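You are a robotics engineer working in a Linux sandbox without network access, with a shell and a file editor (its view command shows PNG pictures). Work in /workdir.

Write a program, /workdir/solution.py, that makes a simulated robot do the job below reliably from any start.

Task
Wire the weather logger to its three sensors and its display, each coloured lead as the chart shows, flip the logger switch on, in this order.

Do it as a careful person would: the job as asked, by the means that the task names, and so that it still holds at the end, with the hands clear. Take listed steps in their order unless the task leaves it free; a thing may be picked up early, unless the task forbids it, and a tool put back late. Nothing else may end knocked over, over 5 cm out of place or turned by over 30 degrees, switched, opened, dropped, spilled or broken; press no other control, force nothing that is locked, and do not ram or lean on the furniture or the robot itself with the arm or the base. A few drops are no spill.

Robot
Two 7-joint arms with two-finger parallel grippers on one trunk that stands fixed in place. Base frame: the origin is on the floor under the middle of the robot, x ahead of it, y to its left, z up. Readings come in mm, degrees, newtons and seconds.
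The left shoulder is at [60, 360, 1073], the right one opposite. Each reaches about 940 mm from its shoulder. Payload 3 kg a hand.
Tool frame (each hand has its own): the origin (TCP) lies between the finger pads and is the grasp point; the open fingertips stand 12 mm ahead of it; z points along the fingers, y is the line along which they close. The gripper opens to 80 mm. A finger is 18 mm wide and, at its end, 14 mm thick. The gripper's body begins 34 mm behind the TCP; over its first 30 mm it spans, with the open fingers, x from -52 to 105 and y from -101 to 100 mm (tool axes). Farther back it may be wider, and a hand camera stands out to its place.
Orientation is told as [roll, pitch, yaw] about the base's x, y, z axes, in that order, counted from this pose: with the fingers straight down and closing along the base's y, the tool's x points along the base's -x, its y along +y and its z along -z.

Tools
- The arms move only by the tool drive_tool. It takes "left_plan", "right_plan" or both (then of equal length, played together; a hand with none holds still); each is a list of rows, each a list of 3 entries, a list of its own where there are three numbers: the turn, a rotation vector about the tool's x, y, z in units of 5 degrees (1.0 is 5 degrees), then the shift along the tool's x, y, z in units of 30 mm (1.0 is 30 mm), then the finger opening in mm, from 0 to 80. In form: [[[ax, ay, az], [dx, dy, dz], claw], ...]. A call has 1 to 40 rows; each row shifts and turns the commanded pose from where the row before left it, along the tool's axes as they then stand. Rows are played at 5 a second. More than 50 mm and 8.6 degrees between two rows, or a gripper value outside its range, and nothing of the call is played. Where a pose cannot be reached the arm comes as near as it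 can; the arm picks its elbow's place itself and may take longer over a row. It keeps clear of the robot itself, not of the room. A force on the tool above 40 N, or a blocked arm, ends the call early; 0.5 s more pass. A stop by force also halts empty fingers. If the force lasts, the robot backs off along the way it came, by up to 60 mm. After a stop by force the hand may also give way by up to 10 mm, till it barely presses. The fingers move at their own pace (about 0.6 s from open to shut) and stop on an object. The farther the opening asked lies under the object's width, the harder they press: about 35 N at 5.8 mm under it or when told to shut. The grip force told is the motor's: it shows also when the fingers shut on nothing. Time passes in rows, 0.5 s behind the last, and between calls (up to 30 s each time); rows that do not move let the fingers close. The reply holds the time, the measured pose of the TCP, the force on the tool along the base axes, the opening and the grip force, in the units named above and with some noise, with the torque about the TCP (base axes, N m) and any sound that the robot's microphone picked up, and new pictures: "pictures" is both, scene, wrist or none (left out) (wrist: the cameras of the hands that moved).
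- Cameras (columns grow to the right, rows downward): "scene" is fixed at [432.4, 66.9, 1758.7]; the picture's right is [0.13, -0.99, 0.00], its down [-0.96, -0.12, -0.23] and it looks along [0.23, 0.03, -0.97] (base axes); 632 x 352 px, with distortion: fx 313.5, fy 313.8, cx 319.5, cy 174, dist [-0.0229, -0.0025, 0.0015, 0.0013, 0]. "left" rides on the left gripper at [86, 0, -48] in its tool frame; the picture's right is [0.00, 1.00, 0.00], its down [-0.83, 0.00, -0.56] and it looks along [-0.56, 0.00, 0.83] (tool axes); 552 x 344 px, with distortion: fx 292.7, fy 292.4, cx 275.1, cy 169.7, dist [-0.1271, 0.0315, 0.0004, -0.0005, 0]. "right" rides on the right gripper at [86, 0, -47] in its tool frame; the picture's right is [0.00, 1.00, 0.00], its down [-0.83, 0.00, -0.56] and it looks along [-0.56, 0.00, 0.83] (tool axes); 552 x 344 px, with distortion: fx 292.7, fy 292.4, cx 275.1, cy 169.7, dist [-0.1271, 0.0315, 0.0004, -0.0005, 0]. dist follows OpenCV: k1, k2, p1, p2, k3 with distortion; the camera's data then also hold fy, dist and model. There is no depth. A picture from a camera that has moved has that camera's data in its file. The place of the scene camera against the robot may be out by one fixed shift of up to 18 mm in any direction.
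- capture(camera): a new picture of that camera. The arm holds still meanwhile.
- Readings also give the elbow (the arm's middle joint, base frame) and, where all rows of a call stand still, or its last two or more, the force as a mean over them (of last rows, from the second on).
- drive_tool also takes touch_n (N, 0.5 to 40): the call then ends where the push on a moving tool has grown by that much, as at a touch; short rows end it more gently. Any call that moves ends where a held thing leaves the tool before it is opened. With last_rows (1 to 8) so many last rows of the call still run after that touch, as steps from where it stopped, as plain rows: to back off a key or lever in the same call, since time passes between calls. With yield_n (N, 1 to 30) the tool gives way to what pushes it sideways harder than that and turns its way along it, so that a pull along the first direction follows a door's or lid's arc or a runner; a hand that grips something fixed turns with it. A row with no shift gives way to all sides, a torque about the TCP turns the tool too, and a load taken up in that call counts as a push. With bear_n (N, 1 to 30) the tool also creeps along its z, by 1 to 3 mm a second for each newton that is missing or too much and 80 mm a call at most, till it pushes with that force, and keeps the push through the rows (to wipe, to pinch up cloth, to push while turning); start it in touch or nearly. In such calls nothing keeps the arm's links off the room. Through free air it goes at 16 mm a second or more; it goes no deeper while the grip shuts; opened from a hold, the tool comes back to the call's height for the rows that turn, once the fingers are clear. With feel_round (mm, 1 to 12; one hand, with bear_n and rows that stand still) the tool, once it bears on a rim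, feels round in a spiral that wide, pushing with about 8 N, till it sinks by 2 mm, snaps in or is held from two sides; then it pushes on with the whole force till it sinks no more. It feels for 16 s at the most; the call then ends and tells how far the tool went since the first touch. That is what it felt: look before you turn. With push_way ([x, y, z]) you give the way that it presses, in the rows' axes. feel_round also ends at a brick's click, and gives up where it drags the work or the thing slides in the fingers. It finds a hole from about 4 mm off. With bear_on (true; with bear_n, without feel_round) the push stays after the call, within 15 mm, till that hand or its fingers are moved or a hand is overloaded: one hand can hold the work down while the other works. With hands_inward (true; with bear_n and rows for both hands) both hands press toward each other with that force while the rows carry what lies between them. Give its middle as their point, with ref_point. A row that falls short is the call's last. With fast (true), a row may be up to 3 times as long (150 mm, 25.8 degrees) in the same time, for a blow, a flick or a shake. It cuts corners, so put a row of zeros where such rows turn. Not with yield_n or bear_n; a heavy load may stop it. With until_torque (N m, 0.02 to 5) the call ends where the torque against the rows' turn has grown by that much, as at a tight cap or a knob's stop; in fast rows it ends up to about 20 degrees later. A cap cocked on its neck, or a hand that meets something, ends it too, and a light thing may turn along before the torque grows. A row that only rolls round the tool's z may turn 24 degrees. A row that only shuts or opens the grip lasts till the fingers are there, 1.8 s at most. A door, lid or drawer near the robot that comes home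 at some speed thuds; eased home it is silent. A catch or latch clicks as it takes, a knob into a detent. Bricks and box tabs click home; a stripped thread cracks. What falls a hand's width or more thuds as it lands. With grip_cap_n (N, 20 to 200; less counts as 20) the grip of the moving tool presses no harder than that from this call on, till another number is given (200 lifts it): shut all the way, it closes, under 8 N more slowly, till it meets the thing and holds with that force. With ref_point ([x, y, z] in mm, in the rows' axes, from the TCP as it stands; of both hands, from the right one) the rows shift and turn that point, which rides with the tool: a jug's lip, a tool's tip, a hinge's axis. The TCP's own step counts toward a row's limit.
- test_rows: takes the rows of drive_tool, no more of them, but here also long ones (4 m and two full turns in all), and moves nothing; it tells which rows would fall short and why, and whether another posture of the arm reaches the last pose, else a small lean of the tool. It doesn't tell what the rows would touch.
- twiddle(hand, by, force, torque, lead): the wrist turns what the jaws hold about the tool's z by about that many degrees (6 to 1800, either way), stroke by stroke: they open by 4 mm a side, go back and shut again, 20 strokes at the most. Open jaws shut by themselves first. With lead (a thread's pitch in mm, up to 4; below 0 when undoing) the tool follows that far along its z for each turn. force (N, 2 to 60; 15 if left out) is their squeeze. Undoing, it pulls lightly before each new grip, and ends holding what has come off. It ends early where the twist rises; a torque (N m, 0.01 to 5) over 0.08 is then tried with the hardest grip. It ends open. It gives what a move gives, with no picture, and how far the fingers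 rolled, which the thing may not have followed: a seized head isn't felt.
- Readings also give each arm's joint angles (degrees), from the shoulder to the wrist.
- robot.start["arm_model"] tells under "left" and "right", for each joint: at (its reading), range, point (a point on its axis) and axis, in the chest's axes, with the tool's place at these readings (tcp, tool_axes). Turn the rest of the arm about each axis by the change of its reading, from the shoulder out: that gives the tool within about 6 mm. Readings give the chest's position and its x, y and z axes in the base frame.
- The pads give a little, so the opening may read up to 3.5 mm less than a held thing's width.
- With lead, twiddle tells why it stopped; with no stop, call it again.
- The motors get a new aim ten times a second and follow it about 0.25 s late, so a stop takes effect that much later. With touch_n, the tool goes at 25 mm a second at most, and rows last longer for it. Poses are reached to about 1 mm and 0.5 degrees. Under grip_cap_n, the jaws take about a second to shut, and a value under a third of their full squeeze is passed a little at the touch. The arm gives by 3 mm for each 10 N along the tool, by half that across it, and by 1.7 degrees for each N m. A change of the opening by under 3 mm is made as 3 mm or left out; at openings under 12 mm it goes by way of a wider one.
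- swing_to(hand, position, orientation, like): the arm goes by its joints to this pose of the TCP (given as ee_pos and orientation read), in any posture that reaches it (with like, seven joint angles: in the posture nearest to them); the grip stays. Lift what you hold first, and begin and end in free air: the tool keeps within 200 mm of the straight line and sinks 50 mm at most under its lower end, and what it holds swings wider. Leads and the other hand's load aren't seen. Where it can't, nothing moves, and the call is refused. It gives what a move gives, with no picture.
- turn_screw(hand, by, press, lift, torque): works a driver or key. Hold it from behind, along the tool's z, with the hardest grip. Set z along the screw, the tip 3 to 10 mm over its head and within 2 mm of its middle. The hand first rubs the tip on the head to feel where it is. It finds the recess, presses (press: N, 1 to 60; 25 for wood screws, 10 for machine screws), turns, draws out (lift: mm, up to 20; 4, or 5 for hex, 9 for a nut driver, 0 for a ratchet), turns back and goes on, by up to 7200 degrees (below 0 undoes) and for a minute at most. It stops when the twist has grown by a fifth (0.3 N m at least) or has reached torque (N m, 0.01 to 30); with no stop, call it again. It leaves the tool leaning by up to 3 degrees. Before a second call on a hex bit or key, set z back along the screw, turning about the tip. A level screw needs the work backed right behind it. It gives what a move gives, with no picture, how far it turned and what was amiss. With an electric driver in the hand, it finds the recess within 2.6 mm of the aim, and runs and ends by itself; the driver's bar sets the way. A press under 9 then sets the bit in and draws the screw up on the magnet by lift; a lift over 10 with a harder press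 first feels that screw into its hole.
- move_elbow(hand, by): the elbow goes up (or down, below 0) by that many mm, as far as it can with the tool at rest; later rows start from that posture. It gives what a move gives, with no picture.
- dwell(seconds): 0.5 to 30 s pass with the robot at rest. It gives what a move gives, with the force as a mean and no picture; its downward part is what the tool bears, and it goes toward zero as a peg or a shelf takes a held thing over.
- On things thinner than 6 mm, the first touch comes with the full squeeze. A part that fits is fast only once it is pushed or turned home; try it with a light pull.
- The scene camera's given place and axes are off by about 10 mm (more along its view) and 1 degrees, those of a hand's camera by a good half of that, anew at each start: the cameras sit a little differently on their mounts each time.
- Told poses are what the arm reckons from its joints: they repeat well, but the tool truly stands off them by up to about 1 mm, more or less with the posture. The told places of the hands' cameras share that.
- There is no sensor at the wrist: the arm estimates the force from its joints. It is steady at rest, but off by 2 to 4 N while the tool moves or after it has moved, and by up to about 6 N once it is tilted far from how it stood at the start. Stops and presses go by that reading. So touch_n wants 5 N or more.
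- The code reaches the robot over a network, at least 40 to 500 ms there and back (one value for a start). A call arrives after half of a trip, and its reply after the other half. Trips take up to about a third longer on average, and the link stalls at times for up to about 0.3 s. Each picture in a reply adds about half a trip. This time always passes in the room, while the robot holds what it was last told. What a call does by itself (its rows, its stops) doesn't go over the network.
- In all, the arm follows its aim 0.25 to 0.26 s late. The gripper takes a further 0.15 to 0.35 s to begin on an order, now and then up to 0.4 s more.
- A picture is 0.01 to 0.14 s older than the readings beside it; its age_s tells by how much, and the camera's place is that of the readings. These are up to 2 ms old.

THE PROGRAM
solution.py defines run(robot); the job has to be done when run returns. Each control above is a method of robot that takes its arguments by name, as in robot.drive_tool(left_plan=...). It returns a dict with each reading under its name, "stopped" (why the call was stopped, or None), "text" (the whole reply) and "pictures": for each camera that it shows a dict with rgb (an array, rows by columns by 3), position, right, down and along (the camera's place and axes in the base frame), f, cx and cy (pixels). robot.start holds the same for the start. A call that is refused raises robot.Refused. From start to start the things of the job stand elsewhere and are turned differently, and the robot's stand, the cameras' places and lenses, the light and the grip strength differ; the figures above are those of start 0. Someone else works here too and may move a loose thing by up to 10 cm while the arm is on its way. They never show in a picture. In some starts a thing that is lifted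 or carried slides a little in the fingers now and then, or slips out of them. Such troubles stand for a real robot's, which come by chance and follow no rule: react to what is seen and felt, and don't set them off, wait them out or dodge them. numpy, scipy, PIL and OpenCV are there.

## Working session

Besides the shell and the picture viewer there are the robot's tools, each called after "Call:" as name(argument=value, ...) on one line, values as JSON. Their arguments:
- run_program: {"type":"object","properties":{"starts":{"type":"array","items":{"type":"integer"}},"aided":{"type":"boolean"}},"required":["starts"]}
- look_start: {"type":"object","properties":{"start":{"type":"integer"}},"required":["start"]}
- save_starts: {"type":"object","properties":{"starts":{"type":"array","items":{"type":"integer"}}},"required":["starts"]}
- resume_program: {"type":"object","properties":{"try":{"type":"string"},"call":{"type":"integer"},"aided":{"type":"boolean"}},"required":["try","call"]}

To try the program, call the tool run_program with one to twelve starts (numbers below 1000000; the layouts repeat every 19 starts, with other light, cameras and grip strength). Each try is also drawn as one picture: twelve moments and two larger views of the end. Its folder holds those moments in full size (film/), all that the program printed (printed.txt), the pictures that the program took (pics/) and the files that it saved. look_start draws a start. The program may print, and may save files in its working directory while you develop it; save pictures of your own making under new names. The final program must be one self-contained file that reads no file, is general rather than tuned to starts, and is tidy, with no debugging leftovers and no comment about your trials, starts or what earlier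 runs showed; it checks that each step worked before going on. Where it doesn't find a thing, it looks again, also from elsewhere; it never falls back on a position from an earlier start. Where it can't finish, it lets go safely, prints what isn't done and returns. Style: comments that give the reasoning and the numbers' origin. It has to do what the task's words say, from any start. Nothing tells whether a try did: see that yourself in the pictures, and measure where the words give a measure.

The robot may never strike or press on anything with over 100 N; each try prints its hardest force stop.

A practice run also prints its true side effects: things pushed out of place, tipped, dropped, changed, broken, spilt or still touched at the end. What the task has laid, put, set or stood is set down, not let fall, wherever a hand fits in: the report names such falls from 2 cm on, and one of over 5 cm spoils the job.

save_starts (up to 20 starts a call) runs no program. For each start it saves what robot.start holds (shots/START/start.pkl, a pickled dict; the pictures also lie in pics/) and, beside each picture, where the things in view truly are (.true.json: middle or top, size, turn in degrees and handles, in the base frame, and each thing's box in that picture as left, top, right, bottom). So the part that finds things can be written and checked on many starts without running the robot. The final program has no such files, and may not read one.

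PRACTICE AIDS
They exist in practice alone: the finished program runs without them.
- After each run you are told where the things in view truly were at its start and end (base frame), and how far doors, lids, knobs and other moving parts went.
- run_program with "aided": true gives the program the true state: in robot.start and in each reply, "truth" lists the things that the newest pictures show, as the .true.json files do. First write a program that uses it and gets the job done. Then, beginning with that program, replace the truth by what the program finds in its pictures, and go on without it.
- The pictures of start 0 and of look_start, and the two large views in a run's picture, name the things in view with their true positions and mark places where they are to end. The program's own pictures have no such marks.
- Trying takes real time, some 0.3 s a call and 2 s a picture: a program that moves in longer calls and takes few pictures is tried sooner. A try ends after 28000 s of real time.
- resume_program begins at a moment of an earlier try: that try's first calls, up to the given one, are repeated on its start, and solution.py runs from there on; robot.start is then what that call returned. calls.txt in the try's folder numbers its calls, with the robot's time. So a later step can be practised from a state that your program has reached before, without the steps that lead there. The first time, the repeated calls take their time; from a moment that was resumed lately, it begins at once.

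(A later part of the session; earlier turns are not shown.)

```bash
cd /workdir && cat dev/p/a*.py dev/p/b*.py dev/p/c*.py dev/p/d*.py
```

```text
"""Wire the weather logger to its sensors and its display, then switch it on.

1. Find the logger, read the chart, and calibrate both hand cameras on the sockets and pads.
2. Lay the leads out in lanes, clear of the devices and of the loops that wired leads will make.
3. Take each plug, feel it into its socket and push it home: sensors first, then the display.
4. Check all eight plugs, slide the switch to ON and move the hands away.

Units are mm, degrees and newtons. Places are in the bench frame: its origin is on the table under
the middle of the logger's front, x points into the devices, y along their row to the left, z up.
A hand pose is (x, y, z, lean, heading): the hand leans back from the heading that it points along.
Sizes of the hand, the plugs and the devices were measured in hand-camera pictures.
"""
from collections import namedtuple
from contextlib import contextmanager, suppress
from itertools import product

import cv2
import numpy as np
from scipy import ndimage
from scipy.optimize import least_squares
from scipy.spatial import KDTree
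from scipy.spatial.transform import Rotation
from scipy.special import erf, expit

# A plug is a coloured box with a metal nose in front and a tapered boot behind.
# hole is the half width and half height of its socket, or the radius of a round one.
Kind = namedtuple('Kind', 'width height nose hole')
KINDS = {'blue': Kind(14, 12, 13, (6.35, 4.4)), 'yellow': Kind(14, 12, 13, (6.35, 4.4)),
         'red': Kind(12, 12, 14, (1.9,)), 'green': Kind(16, 10, 9, (6.5, 2.65))}
BODY = 26.0
BOOT, BOOT_RADII = 10.0, (4.0, 2.6)
CORD_RADIUS = 2.0
LEAD_SPAN = 400.0       # between the plug bodies of a lead that lies nearly straight

PORTS_Y = (75.0, 25.0, -25.0, -75.0)            # the logger's sockets, left to right
DEVICES_Y = (232.0, 150.0, -150.0, -232.0)      # wind, rain, temperature, display
ROW_END = 270.0
SOCKET_Z = 45.0
SOCKET_RIM = 0.95
BOX_TOP = 75.0                                  # height of the logger and of the devices' boxes
KNOB_OFF = np.array([27.0, -42.5, 85.0])        # middle of the switch's knob, a 16 mm cube
KNOB_TRAVEL = 22.0                              # to the right, where the lid reads ON

OPEN = 80.0
SIDES = {'left': 1, 'right': -1}


class Trouble(Exception):
    """A step did not work; the message says which."""


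# ---------------------------------------------------------------- geometry

def transform(axes, origin):
    matrix = np.eye(4)
    matrix[:3, :3], matrix[:3, 3] = axes, origin
    return matrix


def apply(matrix, points):
    return np.asarray(points, float) @ matrix[:3, :3].T + matrix[:3, 3]


def turn(order, angles):
    return Rotation.from_euler(order, angles, degrees=True).as_matrix()


FINGERS_DOWN = np.diag([-1.0, 1.0, -1.0])


def tool_matrix(pose):
    return transform(turn('yz', [-pose[3], pose[4]]) @ FINGERS_DOWN, pose[:3])


def orientation_of(tool):
    return Rotation.from_matrix(tool[:3, :3] @ FINGERS_DOWN).as_euler('xyz', degrees=True)


def direction(heading):
    return np.array([np.cos(np.radians(heading)), np.sin(np.radians(heading))])


def heading_of(vector):
    return np.degrees(np.arctan2(vector[1], vector[0]))


def wrapped(angle):
    return (angle + 180.0) % 360.0 - 180.0


def shifted(pose, x=0.0, y=0.0, z=0.0):
    return np.asarray(pose, float) + [x, y, z, 0.0, 0.0]


def grid(xs, ys, zs):
    """All combinations as an array of points; an axis with one value is dropped."""
    return np.stack(np.meshgrid(xs, ys, zs, indexing='ij'), -1).squeeze()


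# ---------------------------------------------------------------- arms and cameras

FAST, CARRY, SLOW = 36.0, 16.0, 4.0     # mm a row, at five rows a second
SWING = 7.0                             # degrees a row; 8.6 are allowed
ELBOW_UP = [0, -15, 0, 130, 0, 75, 0]   # joint angles of an arm that reaches straight ahead
SHOULDER = np.array([60.0, 360.0])      # the left one, in the base frame
GUARD_N = 15.0                          # well over the 2 to 4 N by which the force reading wanders


class View:
    """A hand camera's picture, placed by the current calibration."""

    def __init__(self, arm, picture):
        self.arm, self.raw, self.opening = arm, picture['rgb'], arm.opening
        self.tool_in_base = arm.rig.frame @ arm.tool
        self.lens = np.array([[picture['f'], 0, picture['cx']],
                              [0, picture.get('fy', picture['f']), picture['cy']], [0, 0, 1]])
        self.distortion = np.array(picture.get('dist', np.zeros(5)), float)

    @property
    def rgb(self):
        return np.float32(self.raw / self.arm.tint)

    @property
    def tool(self):
        return np.linalg.inv(self.arm.rig.frame) @ self.tool_in_base

    @property
    def camera(self):
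        return self.tool @ self.arm.mount

    def project(self, points):
        seen = apply(np.linalg.inv(self.camera), points)
        depth = np.maximum(seen[..., 2], 1.0)
        x, y = np.clip(seen[..., 0] / depth, -3, 3), np.clip(seen[..., 1] / depth, -3, 3)
        k1, k2, p1, p2, k3 = self.distortion
        r2 = x * x + y * y
        radial = 1 + r2 * (k1 + r2 * (k2 + r2 * k3))
        bent = np.stack([x * radial + 2 * p1 * x * y + p2 * (r2 + 2 * x * x),
                         y * radial + 2 * p2 * x * y + p1 * (r2 + 2 * y * y)], -1)
        return bent * np.diag(self.lens)[:2] + self.lens[:2, 2]

    def ray(self, pixel):
        flat = cv2.undistortPoints(np.array([[pixel]], float), self.lens, self.distortion)[0, 0]
        ray = self.camera[:3, :3] @ [*flat, 1.0]
        return ray / np.linalg.norm(ray)

    def sample(self, points, image=None):
        """The picture (or an image made from it) at a grid of points; NaN outside it."""
        image = np.float32(self.rgb if image is None else image)
        return cv2.remap(image, np.float32(self.project(points)), None, cv2.INTER_LINEAR,
                         borderValue=(np.nan,) * 4)


def camera_matrix(picture):
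    axes = np.array([picture['right'], picture['down'], picture['along']], float).T
    return transform(Rotation.from_matrix(axes).as_matrix(), picture['position'])


class Arm:
    """One arm with its hand and camera."""

    def __init__(self, rig, side):
        self.rig, self.side, self.sign = rig, side, SIDES[side]
        self.claw, self.tint = OPEN, np.ones(3)
        picture = rig.reply['pictures'].get(side) or self.picture()
        self.told_mount = np.linalg.inv(self.tool) @ camera_matrix(picture)
        self.mount = self.told_mount

    @property
    def tool(self):
        reply = self.rig.reply
        axes = turn('xyz', reply[self.side + '_orientation']) @ FINGERS_DOWN
        return np.linalg.inv(self.rig.frame) @ transform(axes, reply[self.side + '_ee_pos'])

    @property
    def pose(self):
        tool = self.tool
        _, pitch, yaw = orientation_of(tool)
        return np.array([*tool[:3, 3], -pitch, yaw])

    @property
    def opening(self):
        return self.rig.reply[self.side + '_opening']

    @property
    def force(self):
        return self.rig.frame[:3, :3].T @ self.rig.reply[self.side + '_ft_force']

    def picture(self):
        return self.rig.robot.capture(camera=self.side)['pictures'][self.side]

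    def look(self):
        return View(self, self.picture())

    def rows(self, poses, pace=FAST, swing=SWING):
        """Rows that lead from where the hand stands through the poses."""
        rows, before = [], self.tool
        for pose in steps([self.pose, *poses], pace, swing):
            after = tool_matrix(pose)
            step = np.linalg.inv(before) @ after
            twist = Rotation.from_matrix(step[:3, :3]).as_rotvec(degrees=True)
            rows.append([(twist / 5).tolist(), (step[:3, 3] / 30).tolist(), self.claw])
            before = after
        return rows

    def still(self, count):
        return [[[0, 0, 0], [0, 0, 0], self.claw]] * count

    def reaches(self, poses):
        plan = {self.side + '_plan': self.rows(poses, pace=300, swing=50)}
        return 'fall short' not in self.rig.robot.test_rows(**plan)['text']

    def is_cramped_at(self, pose):
        """Whether the wrist ends at a pose on the table: it needs 9 mm more reach for a degree of outward lean."""
        out = apply(self.rig.frame, pose[:3])[:2] - SHOULDER * [1, self.sign]
        return np.linalg.norm(out) < 240 + 9 * pose[3] * direction(pose[4] - heading_of(out))[0]

    def is_at(self, pose):
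        off = self.pose - pose
        return np.linalg.norm(off[:3]) < 3.0 and np.abs(off[3:]).max() < 3.0

    def move(self, *poses, pace=FAST, **options):
        """Go through the poses; tells whether the last was reached."""
        self.rig.drive({self: self.rows(poses, pace)}, **options)
        return not self.rig.reply['stopped'] and self.is_at(poses[-1])

    def settle(self, pose, within=0.3):
        """Creep onto a pose: a single move lands up to 1 mm off, and full corrections overshoot."""
        for _ in range(4):
            off = pose - self.pose
            if np.linalg.norm(off[:3]) < within:
                break
            self.move(self.pose + 0.7 * off)

    def push(self, *poses, force):
        """Press slowly through poses, then take the load off: the arm gives, so its aim has run ahead of it."""
        self.move(*poses, pace=1.5, touch_n=force)
        if not self.rig.reply['stopped']:
            self.move(2 * self.pose - poses[-1], pace=SLOW)

    def elbow_is_up(self):
        return np.abs(np.subtract(self.rig.reply[self.side + '_joint angles'], ELBOW_UP)).max() < 40

    def swing(self, pose):
        """Go to a pose in free air by the joints, and end with the elbow up."""
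        tool = self.rig.frame @ tool_matrix(pose)
        self.rig.reply = self.rig.robot.swing_to(hand=self.side, position=tool[:3, 3].tolist(),
                                                 orientation=orientation_of(tool).tolist(), like=ELBOW_UP)

    def grip(self, opening):
        self.claw = float(opening)
        self.rig.drive({self: self.still(2)})
        return self.opening


def steps(poses, pace, swing=SWING):
    """Poses along straight legs, at most pace mm and swing degrees apart."""
    result = []
    for start, end in zip(poses, poses[1:]):
        leg = np.asarray(end, float) - start
        count = int(np.ceil(max(np.linalg.norm(leg[:3]) / pace, np.linalg.norm(leg[3:]) / swing, 1)))
        result += [start + leg * (i + 1) / count for i in range(count)]
    return result


class Rig:
    """The robot, its newest readings, the place of the bench frame and how far the job has come."""

    def __init__(self, robot):
        self.robot, self.reply, self.frame = robot, robot.start, np.eye(4)
        self.arms = self.left, self.right = Arm(self, 'left'), Arm(self, 'right')
        self.wired = {}         # the plugs that are home, each with the gap from which it has come loose
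        self.failed = []        # pairs of a plug and a hold that did not work on it
        self.snaps = 0          # how often a plug was heard to snap home

    def drive(self, plans, **options):
        """Play the arms' rows together, 40 to a call, and a still row for the arms to come to rest."""
        length = max(map(len, plans.values())) + 1
        plans = {arm.side + '_plan': rows + arm.still(length - len(rows)) for arm, rows in plans.items()}
        for first in range(0, length, 40):
            part = {name: rows[first:first + 40] for name, rows in plans.items()}
            self.reply = self.robot.drive_tool(**part, **options)
            self.snaps += 'snap' in str(self.reply.get('heard'))
            if self.reply['stopped']:
                break

    def move_both(self, left_pose, right_pose):
        self.drive({self.left: self.left.rows([left_pose]), self.right: self.right.rows([right_pose])})

    def look_both(self, x, y, z, lean, toe_in=0.0, apart=270.0):
        """A picture from each hand. The hands are 205 mm wide, so 270 mm apart they are clear."""
        self.move_both((x, y + apart / 2, z, lean, -toe_in), (x, y - apart / 2, z, lean, toe_in))
        return [arm.look() for arm in self.arms]


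# ---------------------------------------------------------------- colours

# Hue (degrees), its tolerance and the least saturation, which is about 0.12 under that of a plug
# in glare. The wood has a hue near 35 and a saturation under 0.4.
HUES = {'red': (0, 14, 0.35), 'yellow': (48, 11, 0.5), 'green': (135, 35, 0.3), 'blue': (224, 18, 0.4),
        'knob': (23, 11, 0.6), 'logger': (215, 22, 0.25),
        'green cord': (128, 47, 0.23), 'blue cord': (228, 22, 0.2)}     # half blurred into the wood


def colour_mask(rgb, name, saturation=None):
    hue, tolerance, usual = HUES[name]
    saturation = saturation or usual
    hsv = cv2.cvtColor(np.nan_to_num(np.float32(rgb)) / 255, cv2.COLOR_RGB2HSV)
    return ((np.abs(wrapped(hsv[..., 0] - hue)) < tolerance) & (hsv[..., 1] > saturation)
            & (hsv[..., 1] * hsv[..., 2] > 0.08))


def lead_mask(rgb, colour):
    """A lead with its thin cord. Pale patches count only where they join the full colour."""
    mask = colour_mask(rgb, colour)
    if colour + ' cord' in HUES:
        mask = ndimage.binary_propagation(mask, np.ones((3, 3)), mask=mask | colour_mask(rgb, colour + ' cord'))
    return mask & np.any(blobs(mask, 30), 0)        # where red and green cross, specks of yellow show


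def blobs(mask, least):
    """The connected parts of a mask that have at least so many cells, largest first."""
    labels, _ = ndimage.label(mask, np.ones((3, 3)))
    sizes = np.bincount(labels.ravel())[1:]
    return [labels == i + 1 for i in np.argsort(-sizes) if sizes[i] >= least]


# ---------------------------------------------------------------- finding and calibrating the bench

# The lower outer corner of a pad's camera-side face in the tool frame; y counts from the pad's inner face.
PAD_CORNER = np.array([9.0, 9.3, 10.0])
# A known point, on the bench or on the hand, and the pixel at which a view shows it.
Mark = namedtuple('Mark', 'view point pixel on_hand')


def knob_pixel(view):
    """The switch's knob is the orange patch with the logger's blue round it."""
    logger = colour_mask(view.rgb, 'logger')
    for blob in blobs(ndimage.binary_opening(colour_mask(view.rgb, 'knob')), 30)[:12]:
        ring = ndimage.binary_dilation(blob, iterations=8) & ~ndimage.binary_dilation(blob, iterations=2)
        if logger[ring].mean() > 0.35:
            return np.argwhere(blob).mean(0)[::-1]
    return None


def find_logger(rig):
    """Put the bench frame roughly in place, by the knob as both hands see it from high up."""
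    rig.frame = np.eye(4)
    for x, y, lean in ((450, 0, 10), (500, 120, 10), (500, -120, 10), (420, 0, -15), (520, 0, 25)):
        views = rig.look_both(x, y, 1070, lean, apart=340)
        pixels = [knob_pixel(view) for view in views]
        if any(pixel is None for pixel in pixels):
            continue
        across = [np.eye(3) - np.outer(v.ray(p), v.ray(p)) for v, p in zip(views, pixels)]
        eyes = [view.camera[:3, 3] for view in views]
        knob = np.linalg.solve(sum(across), sum(a @ eye for a, eye in zip(across, eyes)))
        if np.linalg.norm(across[0] @ (knob - eyes[0])) < 15:
            rig.frame = transform(np.eye(3), knob - KNOB_OFF)
            return
    raise Trouble('the logger was not found')


def chart_sheet(view):
    """The space behind the devices, face on: rows count upward, columns to the right.

    Most of it is the chart's white paper, which also gives the camera's colour cast.
    """
    points = grid([220], np.arange(300, -300, -1.0), np.arange(200, 520.0)).transpose(1, 0, 2)
    paper = np.nanmedian(view.sample(points[:, 100:-100], view.raw), (0, 1))
    view.arm.tint = paper / paper.mean()
    return view.sample(points)


def chart_orders(sheet):
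    """The leads' colours from left to right at the devices and at the logger, or None.

    The chart stands behind the devices and shows them as they stand: each coloured line runs
    from a device at the top down to a port of the logger.
    """
    masks = {}
    for colour in KINDS:
        parts = blobs(colour_mask(sheet, colour, saturation=0.25), 120)     # thin lines blur pale
        if not parts:
            return None
        masks[colour] = np.any(parts, 0)
    # The logger is drawn in blue too, so the other three lines tell where the lines end.
    heights = [np.flatnonzero(mask.any(1)) for colour, mask in masks.items() if colour != 'blue']
    low, high = int(np.median([h[0] for h in heights])), int(np.median([h[-1] for h in heights]))
    orders = []
    for band in (slice(high - 25, high - 8), slice(low + 20, low + 30)):
        columns = {colour: np.nonzero(mask[band])[1] for colour, mask in masks.items()}
        if any(len(c) < 15 or c.std() > 10 for c in columns.values()):
            return None
        orders.append(sorted(columns, key=lambda colour: np.median(columns[colour])))
    return orders


def read_chart(rig):
    """For each colour, the nominal places of its device's socket and of its port."""
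    readings = []
    for x, z, lean in ((-150, 430, 35), (-190, 450, 35), (-120, 460, 30), (-160, 390, 45)):
        for view in rig.look_both(x, 0, z, lean, toe_in=15, apart=290):
            orders = chart_orders(chart_sheet(view))
            if orders and orders in readings:       # two pictures have to agree
                devices, ports = orders
                return {colour: np.array([[0, y, SOCKET_Z], [0, PORTS_Y[ports.index(colour)], SOCKET_Z]])
                        for colour, y in zip(devices, DEVICES_Y)}
            readings.append(orders)
    raise Trouble('the chart could not be read')


def socket_shapes(hole, y, z, blur):
    """A socket's opening and the opening with its rim, as soft masks."""
    def shape(grown):
        if len(hole) == 1:
            return 0.5 + 0.5 * erf((hole[0] + grown - np.hypot(y, z)) / blur)
        return ((1 + erf((hole[0] + grown - np.abs(y)) / blur))
                * (1 + erf((hole[1] + grown - np.abs(z)) / blur)) / 4)
    return shape(0.0), shape(SOCKET_RIM)


def socket_scores(view, place, hole, reach, cell):
    """For a socket at each offset within reach of a place: the share of the patch that it explains."""
    half = np.round((np.array([hole[0], hole[-1]]) + 4.0) / cell).astype(int)
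    span = half + int(round(reach / cell))
    patch = view.sample(place + grid([0], *(np.arange(-n, n + 1) * cell for n in span)))
    y, z = np.meshgrid(*(np.arange(-n, n + 1) * cell for n in half), indexing='ij')
    shapes = [np.ones(y.size)] + [s.ravel() for s in socket_shapes(hole, y, z, 0.7)]
    mean, *kernels = np.float32(np.linalg.qr(np.array(shapes).T)[0].T.reshape(3, *y.shape))

    def match(image, kernel):
        return cv2.matchTemplate(np.float32(image), np.ascontiguousarray(kernel), cv2.TM_CCORR)

    hidden = match(np.isnan(patch[..., 0]), np.ones_like(mean)) > 0.5
    planes = np.nan_to_num(patch - 100).transpose(2, 0, 1)
    explained = sum(match(plane, kernel) ** 2 for plane in planes for kernel in kernels)
    total = sum(match(plane ** 2, np.ones_like(mean)) - match(plane, mean) ** 2 for plane in planes)
    return np.where(hidden, 0.0, explained / (total + 20.0 * y.size))     # 20: plain patches score nothing


def find_socket(view, place, hole, reach):
    """Where on its face the socket near a place shows, or None."""
    cell = 0.2
    scores = socket_scores(view, place, hole, reach, cell)
    best = np.array(np.unravel_index(scores.argmax(), scores.shape))
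    if scores.max() < 0.55 or best.min() == 0 or best.max() == len(scores) - 1:
        return None
    return place + [0, *(best - len(scores) // 2) * cell]


def align_roughly(rig, views, sockets):
    """Shift the bench frame till the row of sockets lies on what the pictures show.

    Gives each picture's own remaining offset, as the cameras are not calibrated yet.
    """
    cell, trials = 0.5, []
    for x in np.arange(-21, 22, 3.0):
        maps = [sum(ndimage.maximum_filter(socket_scores(view, place + [x, 0, 0], hole, 25, cell), 5) ** 2
                    for place, hole in sockets) for view in views]
        offsets = [[0, *(np.array(np.unravel_index(m.argmax(), m.shape)) - len(m) // 2) * cell] for m in maps]
        trials.append((sum(m.max() for m in maps), x, np.array(offsets)))
    _, x, offsets = max(trials, key=lambda trial: trial[0])
    common = np.median(offsets, 0)
    rig.frame = rig.frame @ transform(np.eye(3), common + [x, 0, 0])
    return offsets - common


def pad_corners(view):
    """Marks for the corners of both pads, which are dark against finger and table."""
    cell, marks = 0.1, []
    offsets = np.arange(-320, 321) * cell       # 22 mm to search in, and 10 mm for the edges' length
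    for side in (1, -1):
        corner = (PAD_CORNER + [0, view.opening / 2, 0]) * [1, side, 1]
        grey = view.sample(apply(view.tool, corner + grid([0], side * offsets, offsets))).mean(-1)
        grey = np.nan_to_num(grey, nan=np.nanmedian(grey))
        # Steps in brightness across the outer edge and across the lower edge, each averaged
        # over the length of its edge that lies next to the corner.
        outward = np.roll(ndimage.uniform_filter1d(ndimage.gaussian_filter1d(grey, 4, 0, order=1), 90, 1), 55, 1)
        downward = np.roll(ndimage.uniform_filter1d(ndimage.gaussian_filter1d(grey, 4, 1, order=1), 60, 0), 40, 0)
        inside = np.roll(ndimage.uniform_filter(grey, (60, 90)), (40, 55), (0, 1))
        scores = (np.minimum(outward, downward) / (inside + 10))[100:-100, 100:-100]
        i, j = np.add(np.unravel_index(scores.argmax(), scores.shape), 100)
        i, j = i - 6 + outward[i - 6:i + 7, j].argmax(), j - 6 + downward[i, j - 6:j + 7].argmax()
        if scores.max() > 0.02:
            seen = apply(view.tool, corner + [0, side * offsets[i], offsets[j]])
            marks.append(Mark(view, corner, view.project(seen), True))
    return marks


def miss(mark):
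    """By how many pixels the calibration misses a mark."""
    return mark.view.project(apply(mark.view.tool, mark.point) if mark.on_hand else mark.point) - mark.pixel


def adjust(rig, marks):
    """Fit the bench frame and both cameras' mounts to the sockets and pads seen."""
    frame = rig.frame

    def misfit(values):
        rig.frame = frame @ transform(turn('z', values[3]), values[:3])
        for arm, change in zip(rig.arms, values[4:].reshape(2, 6)):
            arm.mount = arm.told_mount @ transform(turn('xyz', change[3:]), change[:3])
        # The mounts are told to about 6 mm and 0.6 degrees; sockets are sighted to 0.4 px, pads to half that.
        return np.concatenate([miss(mark) / (0.2 if mark.on_hand else 0.4) for mark in marks]
                              + [values[4:] / np.tile([6, 6, 6, 0.6, 0.6, 0.6], 2)])

    misfit(least_squares(misfit, np.zeros(16), loss='soft_l1', f_scale=1.7).x)


def calibrate(rig, wiring):
    """Place the bench frame and the hand cameras to about half a millimetre."""
    sockets = [(place, KINDS[colour].hole) for colour, places in wiring.items() for place in places]
    views = []
    for nudge in (0, 20, -20):
        for x, y, z in ((-150, 0, 160), (-100, 130, 125), (-100, -130, 125)):
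            views += rig.look_both(x - abs(nudge), y + nudge, z, 22)
        offsets = align_roughly(rig, views, sockets)
        # The pads show best against the bare near part of the table.
        pad_views = [view for x, y in ((-330, 40), (-350, 70)) for view in rig.look_both(x + nudge, y, 100, -22)]
        for reach in (5.0, 3.5, 2.5):       # each fit tells better where to look
            found = [(view, place, find_socket(view, place + offset, hole, reach))
                     for view, offset in zip(views, offsets) for place, hole in sockets]
            marks = [Mark(view, place, view.project(seen), False) for view, place, seen in found if seen is not None]
            marks += [mark for view in pad_views for mark in pad_corners(view)]
            adjust(rig, marks)
            offsets[:] = 0
        good = [mark for mark in marks if np.linalg.norm(miss(mark)) < 1.2]
        if len(good) > 0.85 * len(marks) and all(
                sum(mark.view.arm is arm and mark.on_hand == on_hand for mark in good) >= least
                for arm in rig.arms for on_hand, least in ((False, 8), (True, 3))):
            adjust(rig, good)
            return
    raise Trouble('the sockets could not be measured')
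```

```bash
cd /workdir && cat dev/p/e*.py dev/p/f*.py dev/p/h*.py dev/p/i*.py
```

```text
# ---------------------------------------------------------------- what is in the hand's way

# An upright box: its lower and upper bounds, grown sideways by a radius (which makes cylinders).
Solid = namedtuple('Solid', 'low high radius')


def column(x, y, radius, bottom, top):
    return Solid((x, y, bottom), (x, y, top), radius)


FIXTURES = [
    Solid((0, -103, 0), (110, 103, BOX_TOP), 0),                            # logger
    *(Solid((0, y - 34, 0), (68, y + 34, BOX_TOP), 0) for y in DEVICES_Y),
    *(Solid((-24, y - 11, 0), (0, y + 11, 4), 0) for y in (0, *DEVICES_Y)),  # screw tabs
    column(34, DEVICES_Y[0], 8, 0, 155), column(34, DEVICES_Y[0], 48, 155, 182),  # wind mast and cups
    column(34, DEVICES_Y[1], 33, 0, 146),                                   # rain funnel
    column(34, DEVICES_Y[2], 32, 0, 133),                                   # radiation shield
    Solid((22, DEVICES_Y[3] - 40, 0), (40, DEVICES_Y[3] + 40, 163), 0),     # display
    Solid((165, -260, 0), (300, 260, 600), 0),                              # chart
]
ABOVE_ALL = 225.0       # a TCP height at which the hand clears every device by 25 mm


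def finger_boxes(opening):
    """Bounds in the tool frame of each finger's tip and of its thicker root."""
    return [((-9, side * opening / 2, back), (9, side * (opening / 2 + thick), front))
            for side in (1, -1) for thick, back, front in ((14, -6, 12), (27, -34, -6))]


HAND_BOXES = [((-20, -103, -60), (20, 103, -34)), ((-31, -103, -110), (31, 103, -60)),  # body
              ((-52, -16, -81), (-31, 16, -46)),                                        # box on its front
              ((70, -16, -95), (96, 16, -51)), ((96, -16, -95), (108, 16, -69)),        # camera
              ((-45, -97, -200), (45, 45, -110))]                                       # wrist


def clearance(poses, opening, solids=()):
    """The least gap that the hand leaves to the fixtures and to more solids on its way through poses."""
    hand = np.concatenate([
        grid(*(np.linspace(a, b, int(abs(b - a) / 16) + 2) for a, b in zip(*box))).reshape(-1, 3)
        for box in HAND_BOXES + finger_boxes(opening)])
    points = np.concatenate([apply(tool_matrix(pose), hand) for pose in [poses[0], *steps(poses, 12.0)]])
    least = np.inf
    for low, high, radius in [*FIXTURES, *solids]:
        out = np.maximum(np.maximum(low - points, points - high), 0)
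        least = min(least, np.hypot(np.maximum(np.hypot(*out.T[:2]) - radius, 0), out[:, 2]).min())
    return least


# ---------------------------------------------------------------- seeing the leads

Plug = namedtuple('Plug', 'colour x y z heading')       # the middle of its body, and the way its nose points
TABLE = grid(np.arange(-440, 100.0), np.arange(-300, 900.0), [0])     # the work area in 1 mm cells
GOOD_OVERLAP = 0.68                     # true plugs reach 0.75 to 0.95


def plug_matrix(plug):
    return transform(turn('z', plug.heading), plug[1:4])


def plug_solids(plug):
    spots = apply(plug_matrix(plug), grid([-12, 0, 10, 20], [0], [0]))
    return [column(x, y, 8, 0, z + 6) for x, y, z in spots]


def plug_parts(colour):
    """Corners in the plug's own frame of its body, its boot, the start of its cord, and its metal nose."""
    def ring(x, radius):
        return [(x, *radius * direction(angle)) for angle in range(0, 360, 45)]

    def box(rear, front, half_width, half_height):
        return list(product((rear, front), (-half_width, half_width), (-half_height, half_height)))

    kind, end = KINDS[colour], BODY / 2
    return [box(-end, end, kind.width / 2, kind.height / 2),
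            ring(-end, BOOT_RADII[0]) + ring(-end - BOOT, BOOT_RADII[1]),
            ring(-end, CORD_RADIUS) + ring(-end - BOOT - 12, CORD_RADIUS),
            box(end, end + kind.nose, kind.hole[0], kind.hole[-1])]


def outline(view, corners):
    pixels = view.project(corners)
    return pixels[cv2.convexHull(np.float32(pixels), returnPoints=False)[:, 0]]


def covered(view, shapes):
    """The pixels that convex shapes, each given by its corners, cover."""
    mask = np.zeros(view.raw.shape[:2], np.uint8)
    for corners in shapes:
        cv2.fillConvexPoly(mask, np.int32(np.round(outline(view, corners))), 1)
    return mask > 0


def fingers_in(view):
    shapes = [apply(view.tool, list(product(*zip(*box)))) for box in finger_boxes(view.opening)]
    return ndimage.binary_dilation(covered(view, shapes), iterations=2)


def depth_inside(polygon, pixels):
    """How far each pixel lies inside a convex polygon."""
    edges = np.roll(polygon, -1, 0) - polygon
    normals = edges[:, ::-1] * [-1, 1] / (np.linalg.norm(edges, axis=1, keepdims=True) + 1e-9)
    return (pixels @ normals.T - (polygon * normals).sum(1)).min(1)


def fit_plug(view, plug):
    """Shift and turn a plug till its outline covers its colour; gives the overlap (0 to 1) and the plug."""
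    def moved(values):
        return plug._replace(x=values[0], y=values[1], heading=wrapped(values[2]))

    def cover(values):
        place = plug_matrix(moved(values))
        *parts, nose = [depth_inside(outline(view, apply(place, part)), pixels) for part in shapes]
        inside = np.max(parts, 0)
        if nose_in_front:
            inside = np.minimum(inside, -nose)
        return expit((inside + values[-1]) / soft)      # the last value takes up the mask's own bias

    shapes, mask = plug_parts(plug.colour), np.float32(colour_mask(view.rgb, plug.colour))
    nose_in_front = apply(np.linalg.inv(plug_matrix(plug)), view.camera[:3, 3])[0] > BODY / 2
    hidden = np.any([fingers_in(view), *(colour_mask(view.rgb, c) for c in KINDS if c != plug.colour)], 0)
    values = np.array([plug.x, plug.y, plug.heading, 0.0])
    for soft, margin in ((2.0, 16), (0.6, 6)):          # in pixels: first a wide catch, then sharp
        near = covered(view, [apply(plug_matrix(moved(values)), part) for part in shapes[:2]])
        near = ndimage.binary_dilation(near, iterations=margin) & ~hidden
        if not near.any():
            return 0.0, plug
        pixels, seen = np.argwhere(near)[:, ::-1], ndimage.gaussian_filter(mask, 1.6 * soft)[near]
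        values = least_squares(lambda v: np.append(cover(v) - seen, 2 * v[-1]), values, max_nfev=20).x
    model, seen = cover(values) > 0.5, seen > 0.5
    return (model & seen).sum() / ((model | seen).sum() + 1.0), moved(values)


def table_cells(view, mask, height):
    """The cells of the table over which, at some height, a picture's mask shows."""
    seen = view.sample(TABLE + [0, 0, height], mask & ~fingers_in(view)) > 0.5
    past_the_row = np.minimum(TABLE[..., 1], view.camera[1, 3]) > ROW_END
    return seen & ((TABLE[..., 0] < -3) | past_the_row)


def find_plugs(view, colour):
    """The loose plugs of a colour that a view shows whole."""
    cells, found = table_cells(view, colour_mask(view.rgb, colour), 7), []
    # A disc of 9 mm fits into a plug's body, but not into the 4 mm cord.
    disc = cv2.getStructuringElement(cv2.MORPH_ELLIPSE, (9, 9))
    for blob in blobs(cv2.morphologyEx(np.uint8(cells), cv2.MORPH_OPEN, disc), 150)[:4]:
        middle = TABLE[blob].mean(0)
        axis = np.linalg.svd(TABLE[blob] - middle, full_matrices=False)[2][0]
        around = TABLE[cells] - middle
        beyond = around[np.abs(np.linalg.norm(around, axis=1) - 33) < 13]       # 20 to 46 mm out
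        if (beyond @ axis).sum() > 0:                                           # the cord leaves at the rear
            axis = -axis
        overlap, plug = fit_plug(view, Plug(colour, *middle[:2], KINDS[colour].height / 2, heading_of(axis)))
        ends = view.sample(np.array([[middle + 30 * axis, middle - 30 * axis]]), fingers_in(view))
        # A plug up in a socket seems to lie behind the devices' fronts, where the table is out of sight.
        in_a_socket = plug.x > -12 and min(plug.y, view.camera[1, 3]) < ROW_END and abs(plug.heading) < 45
        if overlap > GOOD_OVERLAP and (ends == 0).all() and not in_a_socket:
            found.append(plug)
    return found


def lies_under(cells, colour):
    """Whether another lead lies over this one: it then shows in pieces, which the other one joins."""
    others = np.any([mask for other, mask in cells.items() if other != colour], 0)
    labels, _ = ndimage.label(cells[colour] | ndimage.binary_dilation(others, iterations=4), np.ones((3, 3)))
    groups = [labels[piece][0] for piece in blobs(cells[colour], 60)]
    return len(set(groups)) < len(groups)


# ---------------------------------------------------------------- plugging in

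CORRIDOR_X = -270.0     # the loops of wired leads reach 200 mm from the devices
# Offsets (left, up) at which a socket is tried. It catches a plug from 1 mm off, and the fingers
# centre a plug sideways but let it tip, so height comes first.
TRIES = [(0, 0), (0, 1.2), (0, -1.2), (1.1, 0), (-1.1, 0), (0, 2.5), (0, -2.5), (2.3, 0), (-2.3, 0)]
FEEL_N, PUSH_N = 8.0, 28.0      # a plug slides in with about 4 N, and snaps home with up to 25 N
HOME_GAP = 2.5                  # a plug leaves its catch 3 to 4 mm out


def arm_for(rig, socket):
    return rig.left if socket[1] > 0 else rig.right


def seated_plug(colour, socket):
    return Plug(colour, -BODY / 2, socket[1], socket[2], 0.0)


def sight_sockets(rig, wiring):
    """Measure each socket from where its arm will stand to plug it, which cancels that arm's error."""
    sockets = [(place, KINDS[colour].hole) for colour, places in wiring.items() for place in places]
    for arm in rig.arms:
        own = sorted((s for s in sockets if arm_for(rig, s[0]) is arm), key=lambda socket: abs(socket[0][1]))
        travel(arm, [(FREE_X, own[0][0][1], 110, 0, 0)], 50)
        for place, hole in own:
            for x, z in ((-55, 60), (-70, 70), (-60, 50)):
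                arm.move((x, place[1], z, 32, 0), pace=CARRY)
                seen = find_socket(arm.look(), place, hole, 4.0)
                if seen is not None:
                    place[:] = seen
                    break
            else:
                raise Trouble('a socket does not show where the chart has it')
        rest(arm)


def press_in(arm, depth):
    """Push a plug on from its socket's mouth; tells whether it snapped home.

    One that has tipped in the fingers wedges, and comes free as its tail is lifted or lowered under the push.
    The arm gives by 1 mm for each 3 N, so 6 mm make a firm push that doesn't end the move.
    """
    start, snaps = arm.pose, arm.rig.snaps
    for up in (0, 2, 2, -6):
        arm.push(*(shifted(arm.pose, x=x, z=z) for x, z in ((6, 0), (6, up), (depth + 6, up))), force=PUSH_N)
        if arm.rig.snaps > snaps:
            return True
    arm.move(start, touch_n=PUSH_N)     # back in line with the socket, for the way out
    return False


def push_home(arm, colour, mouth):
    """Feel a held plug into its socket and push it home. At the mouth pose its nose meets the face."""
    snaps = arm.rig.snaps
    for left, up in TRIES:
        before = shifted(mouth, -4, left, up)
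        if not arm.move(before, touch_n=GUARD_N):       # the plug has slid forward in the fingers
            break
        arm.settle(before)
        check_held(arm, colour)
        arm.move(shifted(arm.pose, x=10), pace=1.0, touch_n=FEEL_N)
        if arm.pose[0] - mouth[0] > 1.2:
            check_held(arm, colour)
            if arm.rig.snaps > snaps or press_in(arm, KINDS[colour].nose):
                return
            break
        arm.move(shifted(arm.pose, x=before[0] - arm.pose[0]), pace=SLOW)
    raise Trouble(f'the {colour} plug did not go into its socket')


def let_go(arm, colour, socket):
    """Leave a plug that has snapped home, and look whether it stays.

    The slanted view may put the gap 3 mm off, but it repeats to 1.5 mm, so later looks are compared with this one.
    """
    arm.grip(KINDS[colour].width + 12)
    arm.move(shifted(arm.pose, x=-25, z=40), pace=CARRY)
    gap = look_for_gap(arm, colour, socket, HOME_GAP + 3)
    if gap > HOME_GAP + 3:
        raise Trouble(f'the {colour} plug did not stay in its socket')
    arm.rig.wired[seated_plug(colour, socket)] = max(gap + 1.5, HOME_GAP)


def plug_in(rig, scene, plug, socket, tether):
    """Take a plug to its socket; tells whether there was a way to. tether is the socket of its wired twin."""
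    kind = KINDS[plug.colour]
    y, level = socket[1], socket[2] - kind.height / 2
    route = [Stop(plug.x, plug.y, plug.heading), Stop(plug.x, plug.y, plug.heading, level, True)]
    if tether is None and plug.y > y + 250:       # round the loops of the wired leads
        route.append(Stop(CORRIDOR_X, y + 200, -90, level, True))
    route += [Stop(CORRIDOR_X + 50, y, 0, level, True), Stop(-80, y, 0, level), Stop(-BODY / 2, y, 0, level)]
    choice = choose_grasp([arm_for(rig, socket)], scene, plug, WIRING_GRASPS, route)
    if choice:
        arm, grasp, _ = choice
        *way, home = hand_way(grasp, route)
        mouth = shifted(home, x=-kind.nose, z=pick(plug, *choice))
        carry(arm, plug.colour, [*way, shifted(mouth, x=-15)])
        push_home(arm, plug.colour, mouth)
        let_go(arm, plug.colour, socket)
    return bool(choice)


def standing_out(view, colour, socket):
    """The gap between a plug's body and its device; infinite where the socket holds no such plug.

    Along the plug's top its colour ends where its body does. The logger is blue too, but only
    half as strongly as the blue plug.
    """
    xs = np.arange(-24, 8, 0.25)
    top, beside = (view.sample(socket + grid(xs, ys, [KINDS[colour].height / 2]))
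                   for ys in (np.linspace(-4, 4, 9), [-14, -13, 13, 14]))
    strength, around = ((colour_mask(rgb, colour) * np.nan_to_num(np.ptp(rgb, axis=-1))) for rgb in (top, beside))
    body = xs < -16     # covered by the body as long as the nose is in the socket at all
    level = 0.6 * np.median(strength[body])
    if (strength[body] > level).mean() < 0.75 or np.median(around[body]) >= level:
        return np.inf
    ends = xs[(strength.mean(1) < level) & ~body]
    return -ends[0] if len(ends) else np.inf


def look_for_gap(arm, colour, socket, limit):
    """How far a plug stands out; it is looked at from more places while that seems to be over a limit."""
    gap = np.inf
    for x, z in ((-75, 125), (-85, 115), (-80, 135)):
        if gap > limit:
            travel(arm, [(x, socket[1], z, 5, 0)], KINDS[colour].width + 12)
            gap = min(gap, standing_out(arm.look(), colour, socket))
    return gap


def secure(rig, colour, socket):
    """Look whether a plug is still home. One that stands out, or has never snapped, is pushed on."""
    arm, plug, kind = arm_for(rig, socket), seated_plug(colour, socket), KINDS[colour]
    limit = rig.wired.get(plug, -np.inf)
    gap = look_for_gap(arm, colour, socket, limit)
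    if gap <= limit:
        return
    rig.wired.pop(plug, None)
    if gap < kind.nose + 2:
        pose, = hand_way(WIRING_GRASPS[0], [Stop(plug.x - gap, plug.y, 0, plug.z - kind.height / 2)])
        if not arm.move(shifted(pose, x=-15, z=25), pose, touch_n=GUARD_N):
            raise Trouble(f'no room for the fingers at the {colour} plug')
        arm.settle(pose)
        arm.grip(0)
        check_held(arm, colour)
        if not press_in(arm, kind.nose + 2):
            raise Trouble(f'the {colour} plug sticks, and has to come out again')
        let_go(arm, colour, socket)


def fetch(rig, scene, plug, socket, tether):
    """Move a plug toward a free place from which it can be plugged in; tells whether there was a way to."""
    if tether is None:
        # So near its shoulder, the plugging hand can lean only across the line from there.
        heading = -110 if arm_for(rig, socket) is rig.left else -50
        round_the_loops = [Stop(CORRIDOR_X, plug.y - 60, -90)] * bool(plug.y > ROW_END and plug.x > FREE_X - 50)
        routes = [[*round_the_loops, Stop(CORRIDOR_X, socket[1] + left, heading)] for left in (90, 20)]
    else:
        routes = [[Stop(CORRIDOR_X, tether[1] + left, heading)] for left, heading in ((160, 95), (100, 60))]
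    routes = [route for route in routes if apart(route[-1], plug) > 20 or abs(route[-1].heading - plug.heading) > 20]
    return (any(shift_plug(rig, scene, plug, *route) for route in routes)
            or free_plug(rig, scene, plug) or rake_plug(rig, scene, plug))


def wire_lead(rig, colour, sockets):
    """Plug in both ends of a lead: the right plug first and to the right, so that it doesn't cross itself."""
    for _ in range(20):
        tether = next((socket for socket in sockets if seated_plug(colour, socket) in rig.wired), None)
        empty = [socket for socket in sockets if seated_plug(colour, socket) not in rig.wired]
        if not empty:
            return
        socket = min(empty, key=lambda socket: socket[1])
        with attempt(rig):
            scene = survey(rig, {colour: len(empty)})
            plugs = plugs_of(scene, colour)
            if len(plugs) < len(empty) and check_sockets(rig, {colour: empty}):
                continue        # a plug had stayed in its socket as it slipped from the fingers
            if not plugs:
                raise Trouble(f'no loose {colour} plug shows')
            if not any(step(rig, scene, plug, socket, tether) for plug in plugs for step in (plug_in, fetch)):
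                rig.failed.clear()
                raise Trouble(f'no way to take the {colour} plug')
    raise Trouble(f'the {colour} lead could not be wired')


def check_sockets(rig, wiring):
    """Secure the plugs of these sockets one after the other; gives how many are home."""
    pairs = sorted(((colour, socket) for colour in wiring for socket in wiring[colour]), key=lambda p: abs(p[1][1]))
    for arm in rig.arms:
        own = [pair for pair in pairs if arm_for(rig, pair[1]) is arm]
        if own:
            travel(arm, [(FREE_X, own[0][1][1], 150, 0, 0)], arm.claw)
            for colour, socket in own:
                secure(rig, colour, socket)
            rest(arm)
    return sum(seated_plug(*pair) in rig.wired for pair in pairs)


def wire_all(rig, wiring):
    """Wire the sensors and then the display, and look at all plugs again once the last is in."""
    *sensors, display = wiring
    # From right to left, each lead is laid over the wired ones or beside them, never under them.
    order = [*sorted(sensors, key=lambda colour: wiring[colour][0, 1]), display]
    for _ in range(3):
        for colour in order:
            wire_lead(rig, colour, wiring[colour])
        with attempt(rig):
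            if check_sockets(rig, wiring) == 2 * len(wiring):
                return
    raise Trouble('not all plugs stay in their sockets')


# ---------------------------------------------------------------- the switch, and the whole job

def knob_travel(rig):
    """How far the knob has slid toward ON."""
    for arm, y in ((rig.right, KNOB_OFF[1] - KNOB_TRAVEL / 2), (rig.left, KNOB_OFF[1])):
        travel(arm, [(-80, y, ABOVE_ALL, 10, 0)], OPEN)
        lid = KNOB_OFF + grid(np.arange(-25, 25, 0.5), np.arange(-45, 25, 0.5), [0])
        knob = blobs(colour_mask(arm.look().sample(lid), 'knob'), 500)
        rest(arm)
        if knob:
            return KNOB_OFF[1] - lid[knob[0]][:, 1].mean()
    raise Trouble('the switch does not show')


def push_knob(rig):
    """Push the knob to the right with the side of the shut fingers, the hand standing across the row."""
    x, y, _ = KNOB_OFF
    for arm, heading in ((rig.left, -90), (rig.right, 90), (rig.right, -90)):
        # Half the knob, half a finger and 6 mm of air to its left; the fingertips 4 mm over the lid.
        start = np.array([x, y + 8 + 9 + 6, BOX_TOP + 4 + 12, 0, heading])
        end = shifted(start, y=-6 - KNOB_TRAVEL - 4)        # the arm gives by up to 4 mm
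        way = way_in(arm, [shifted(start, z=40), start, end], 0)
        if way and clearance([start, end], 0) > 3:
            travel(arm, way, 0)
            if not arm.move(start, touch_n=GUARD_N):
                raise Trouble('the hand touched something at the switch')
            arm.push(end, force=32)                         # a switch takes up to 25 N
            arm.move(shifted(arm.pose, y=10), shifted(arm.pose, y=10, z=40), pace=CARRY)
            return
    raise Trouble('the switch is out of reach')


def switch_on(rig):
    for _ in range(5):
        with attempt(rig):
            if knob_travel(rig) > KNOB_TRAVEL - 2.5:
                return
            push_knob(rig)
    raise Trouble('the switch did not go to ON')


def run(robot):
    rig = Rig(robot)
    try:
        find_logger(rig)
        wiring = read_chart(rig)
        calibrate(rig, wiring)
        for arm in rig.arms:
            rest(arm)
        sight_sockets(rig, wiring)
        clear_front(rig)
        wire_all(rig, wiring)
        switch_on(rig)
        print('Done: all eight plugs are home and the logger is on.')
    except (Trouble, robot.Refused) as trouble:
        # Plugs are handled only within attempts, which end with the hands empty.
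        print(f'Not done: {trouble}. {len(rig.wired)} of 8 plugs are home, and the logger is not on.')
```

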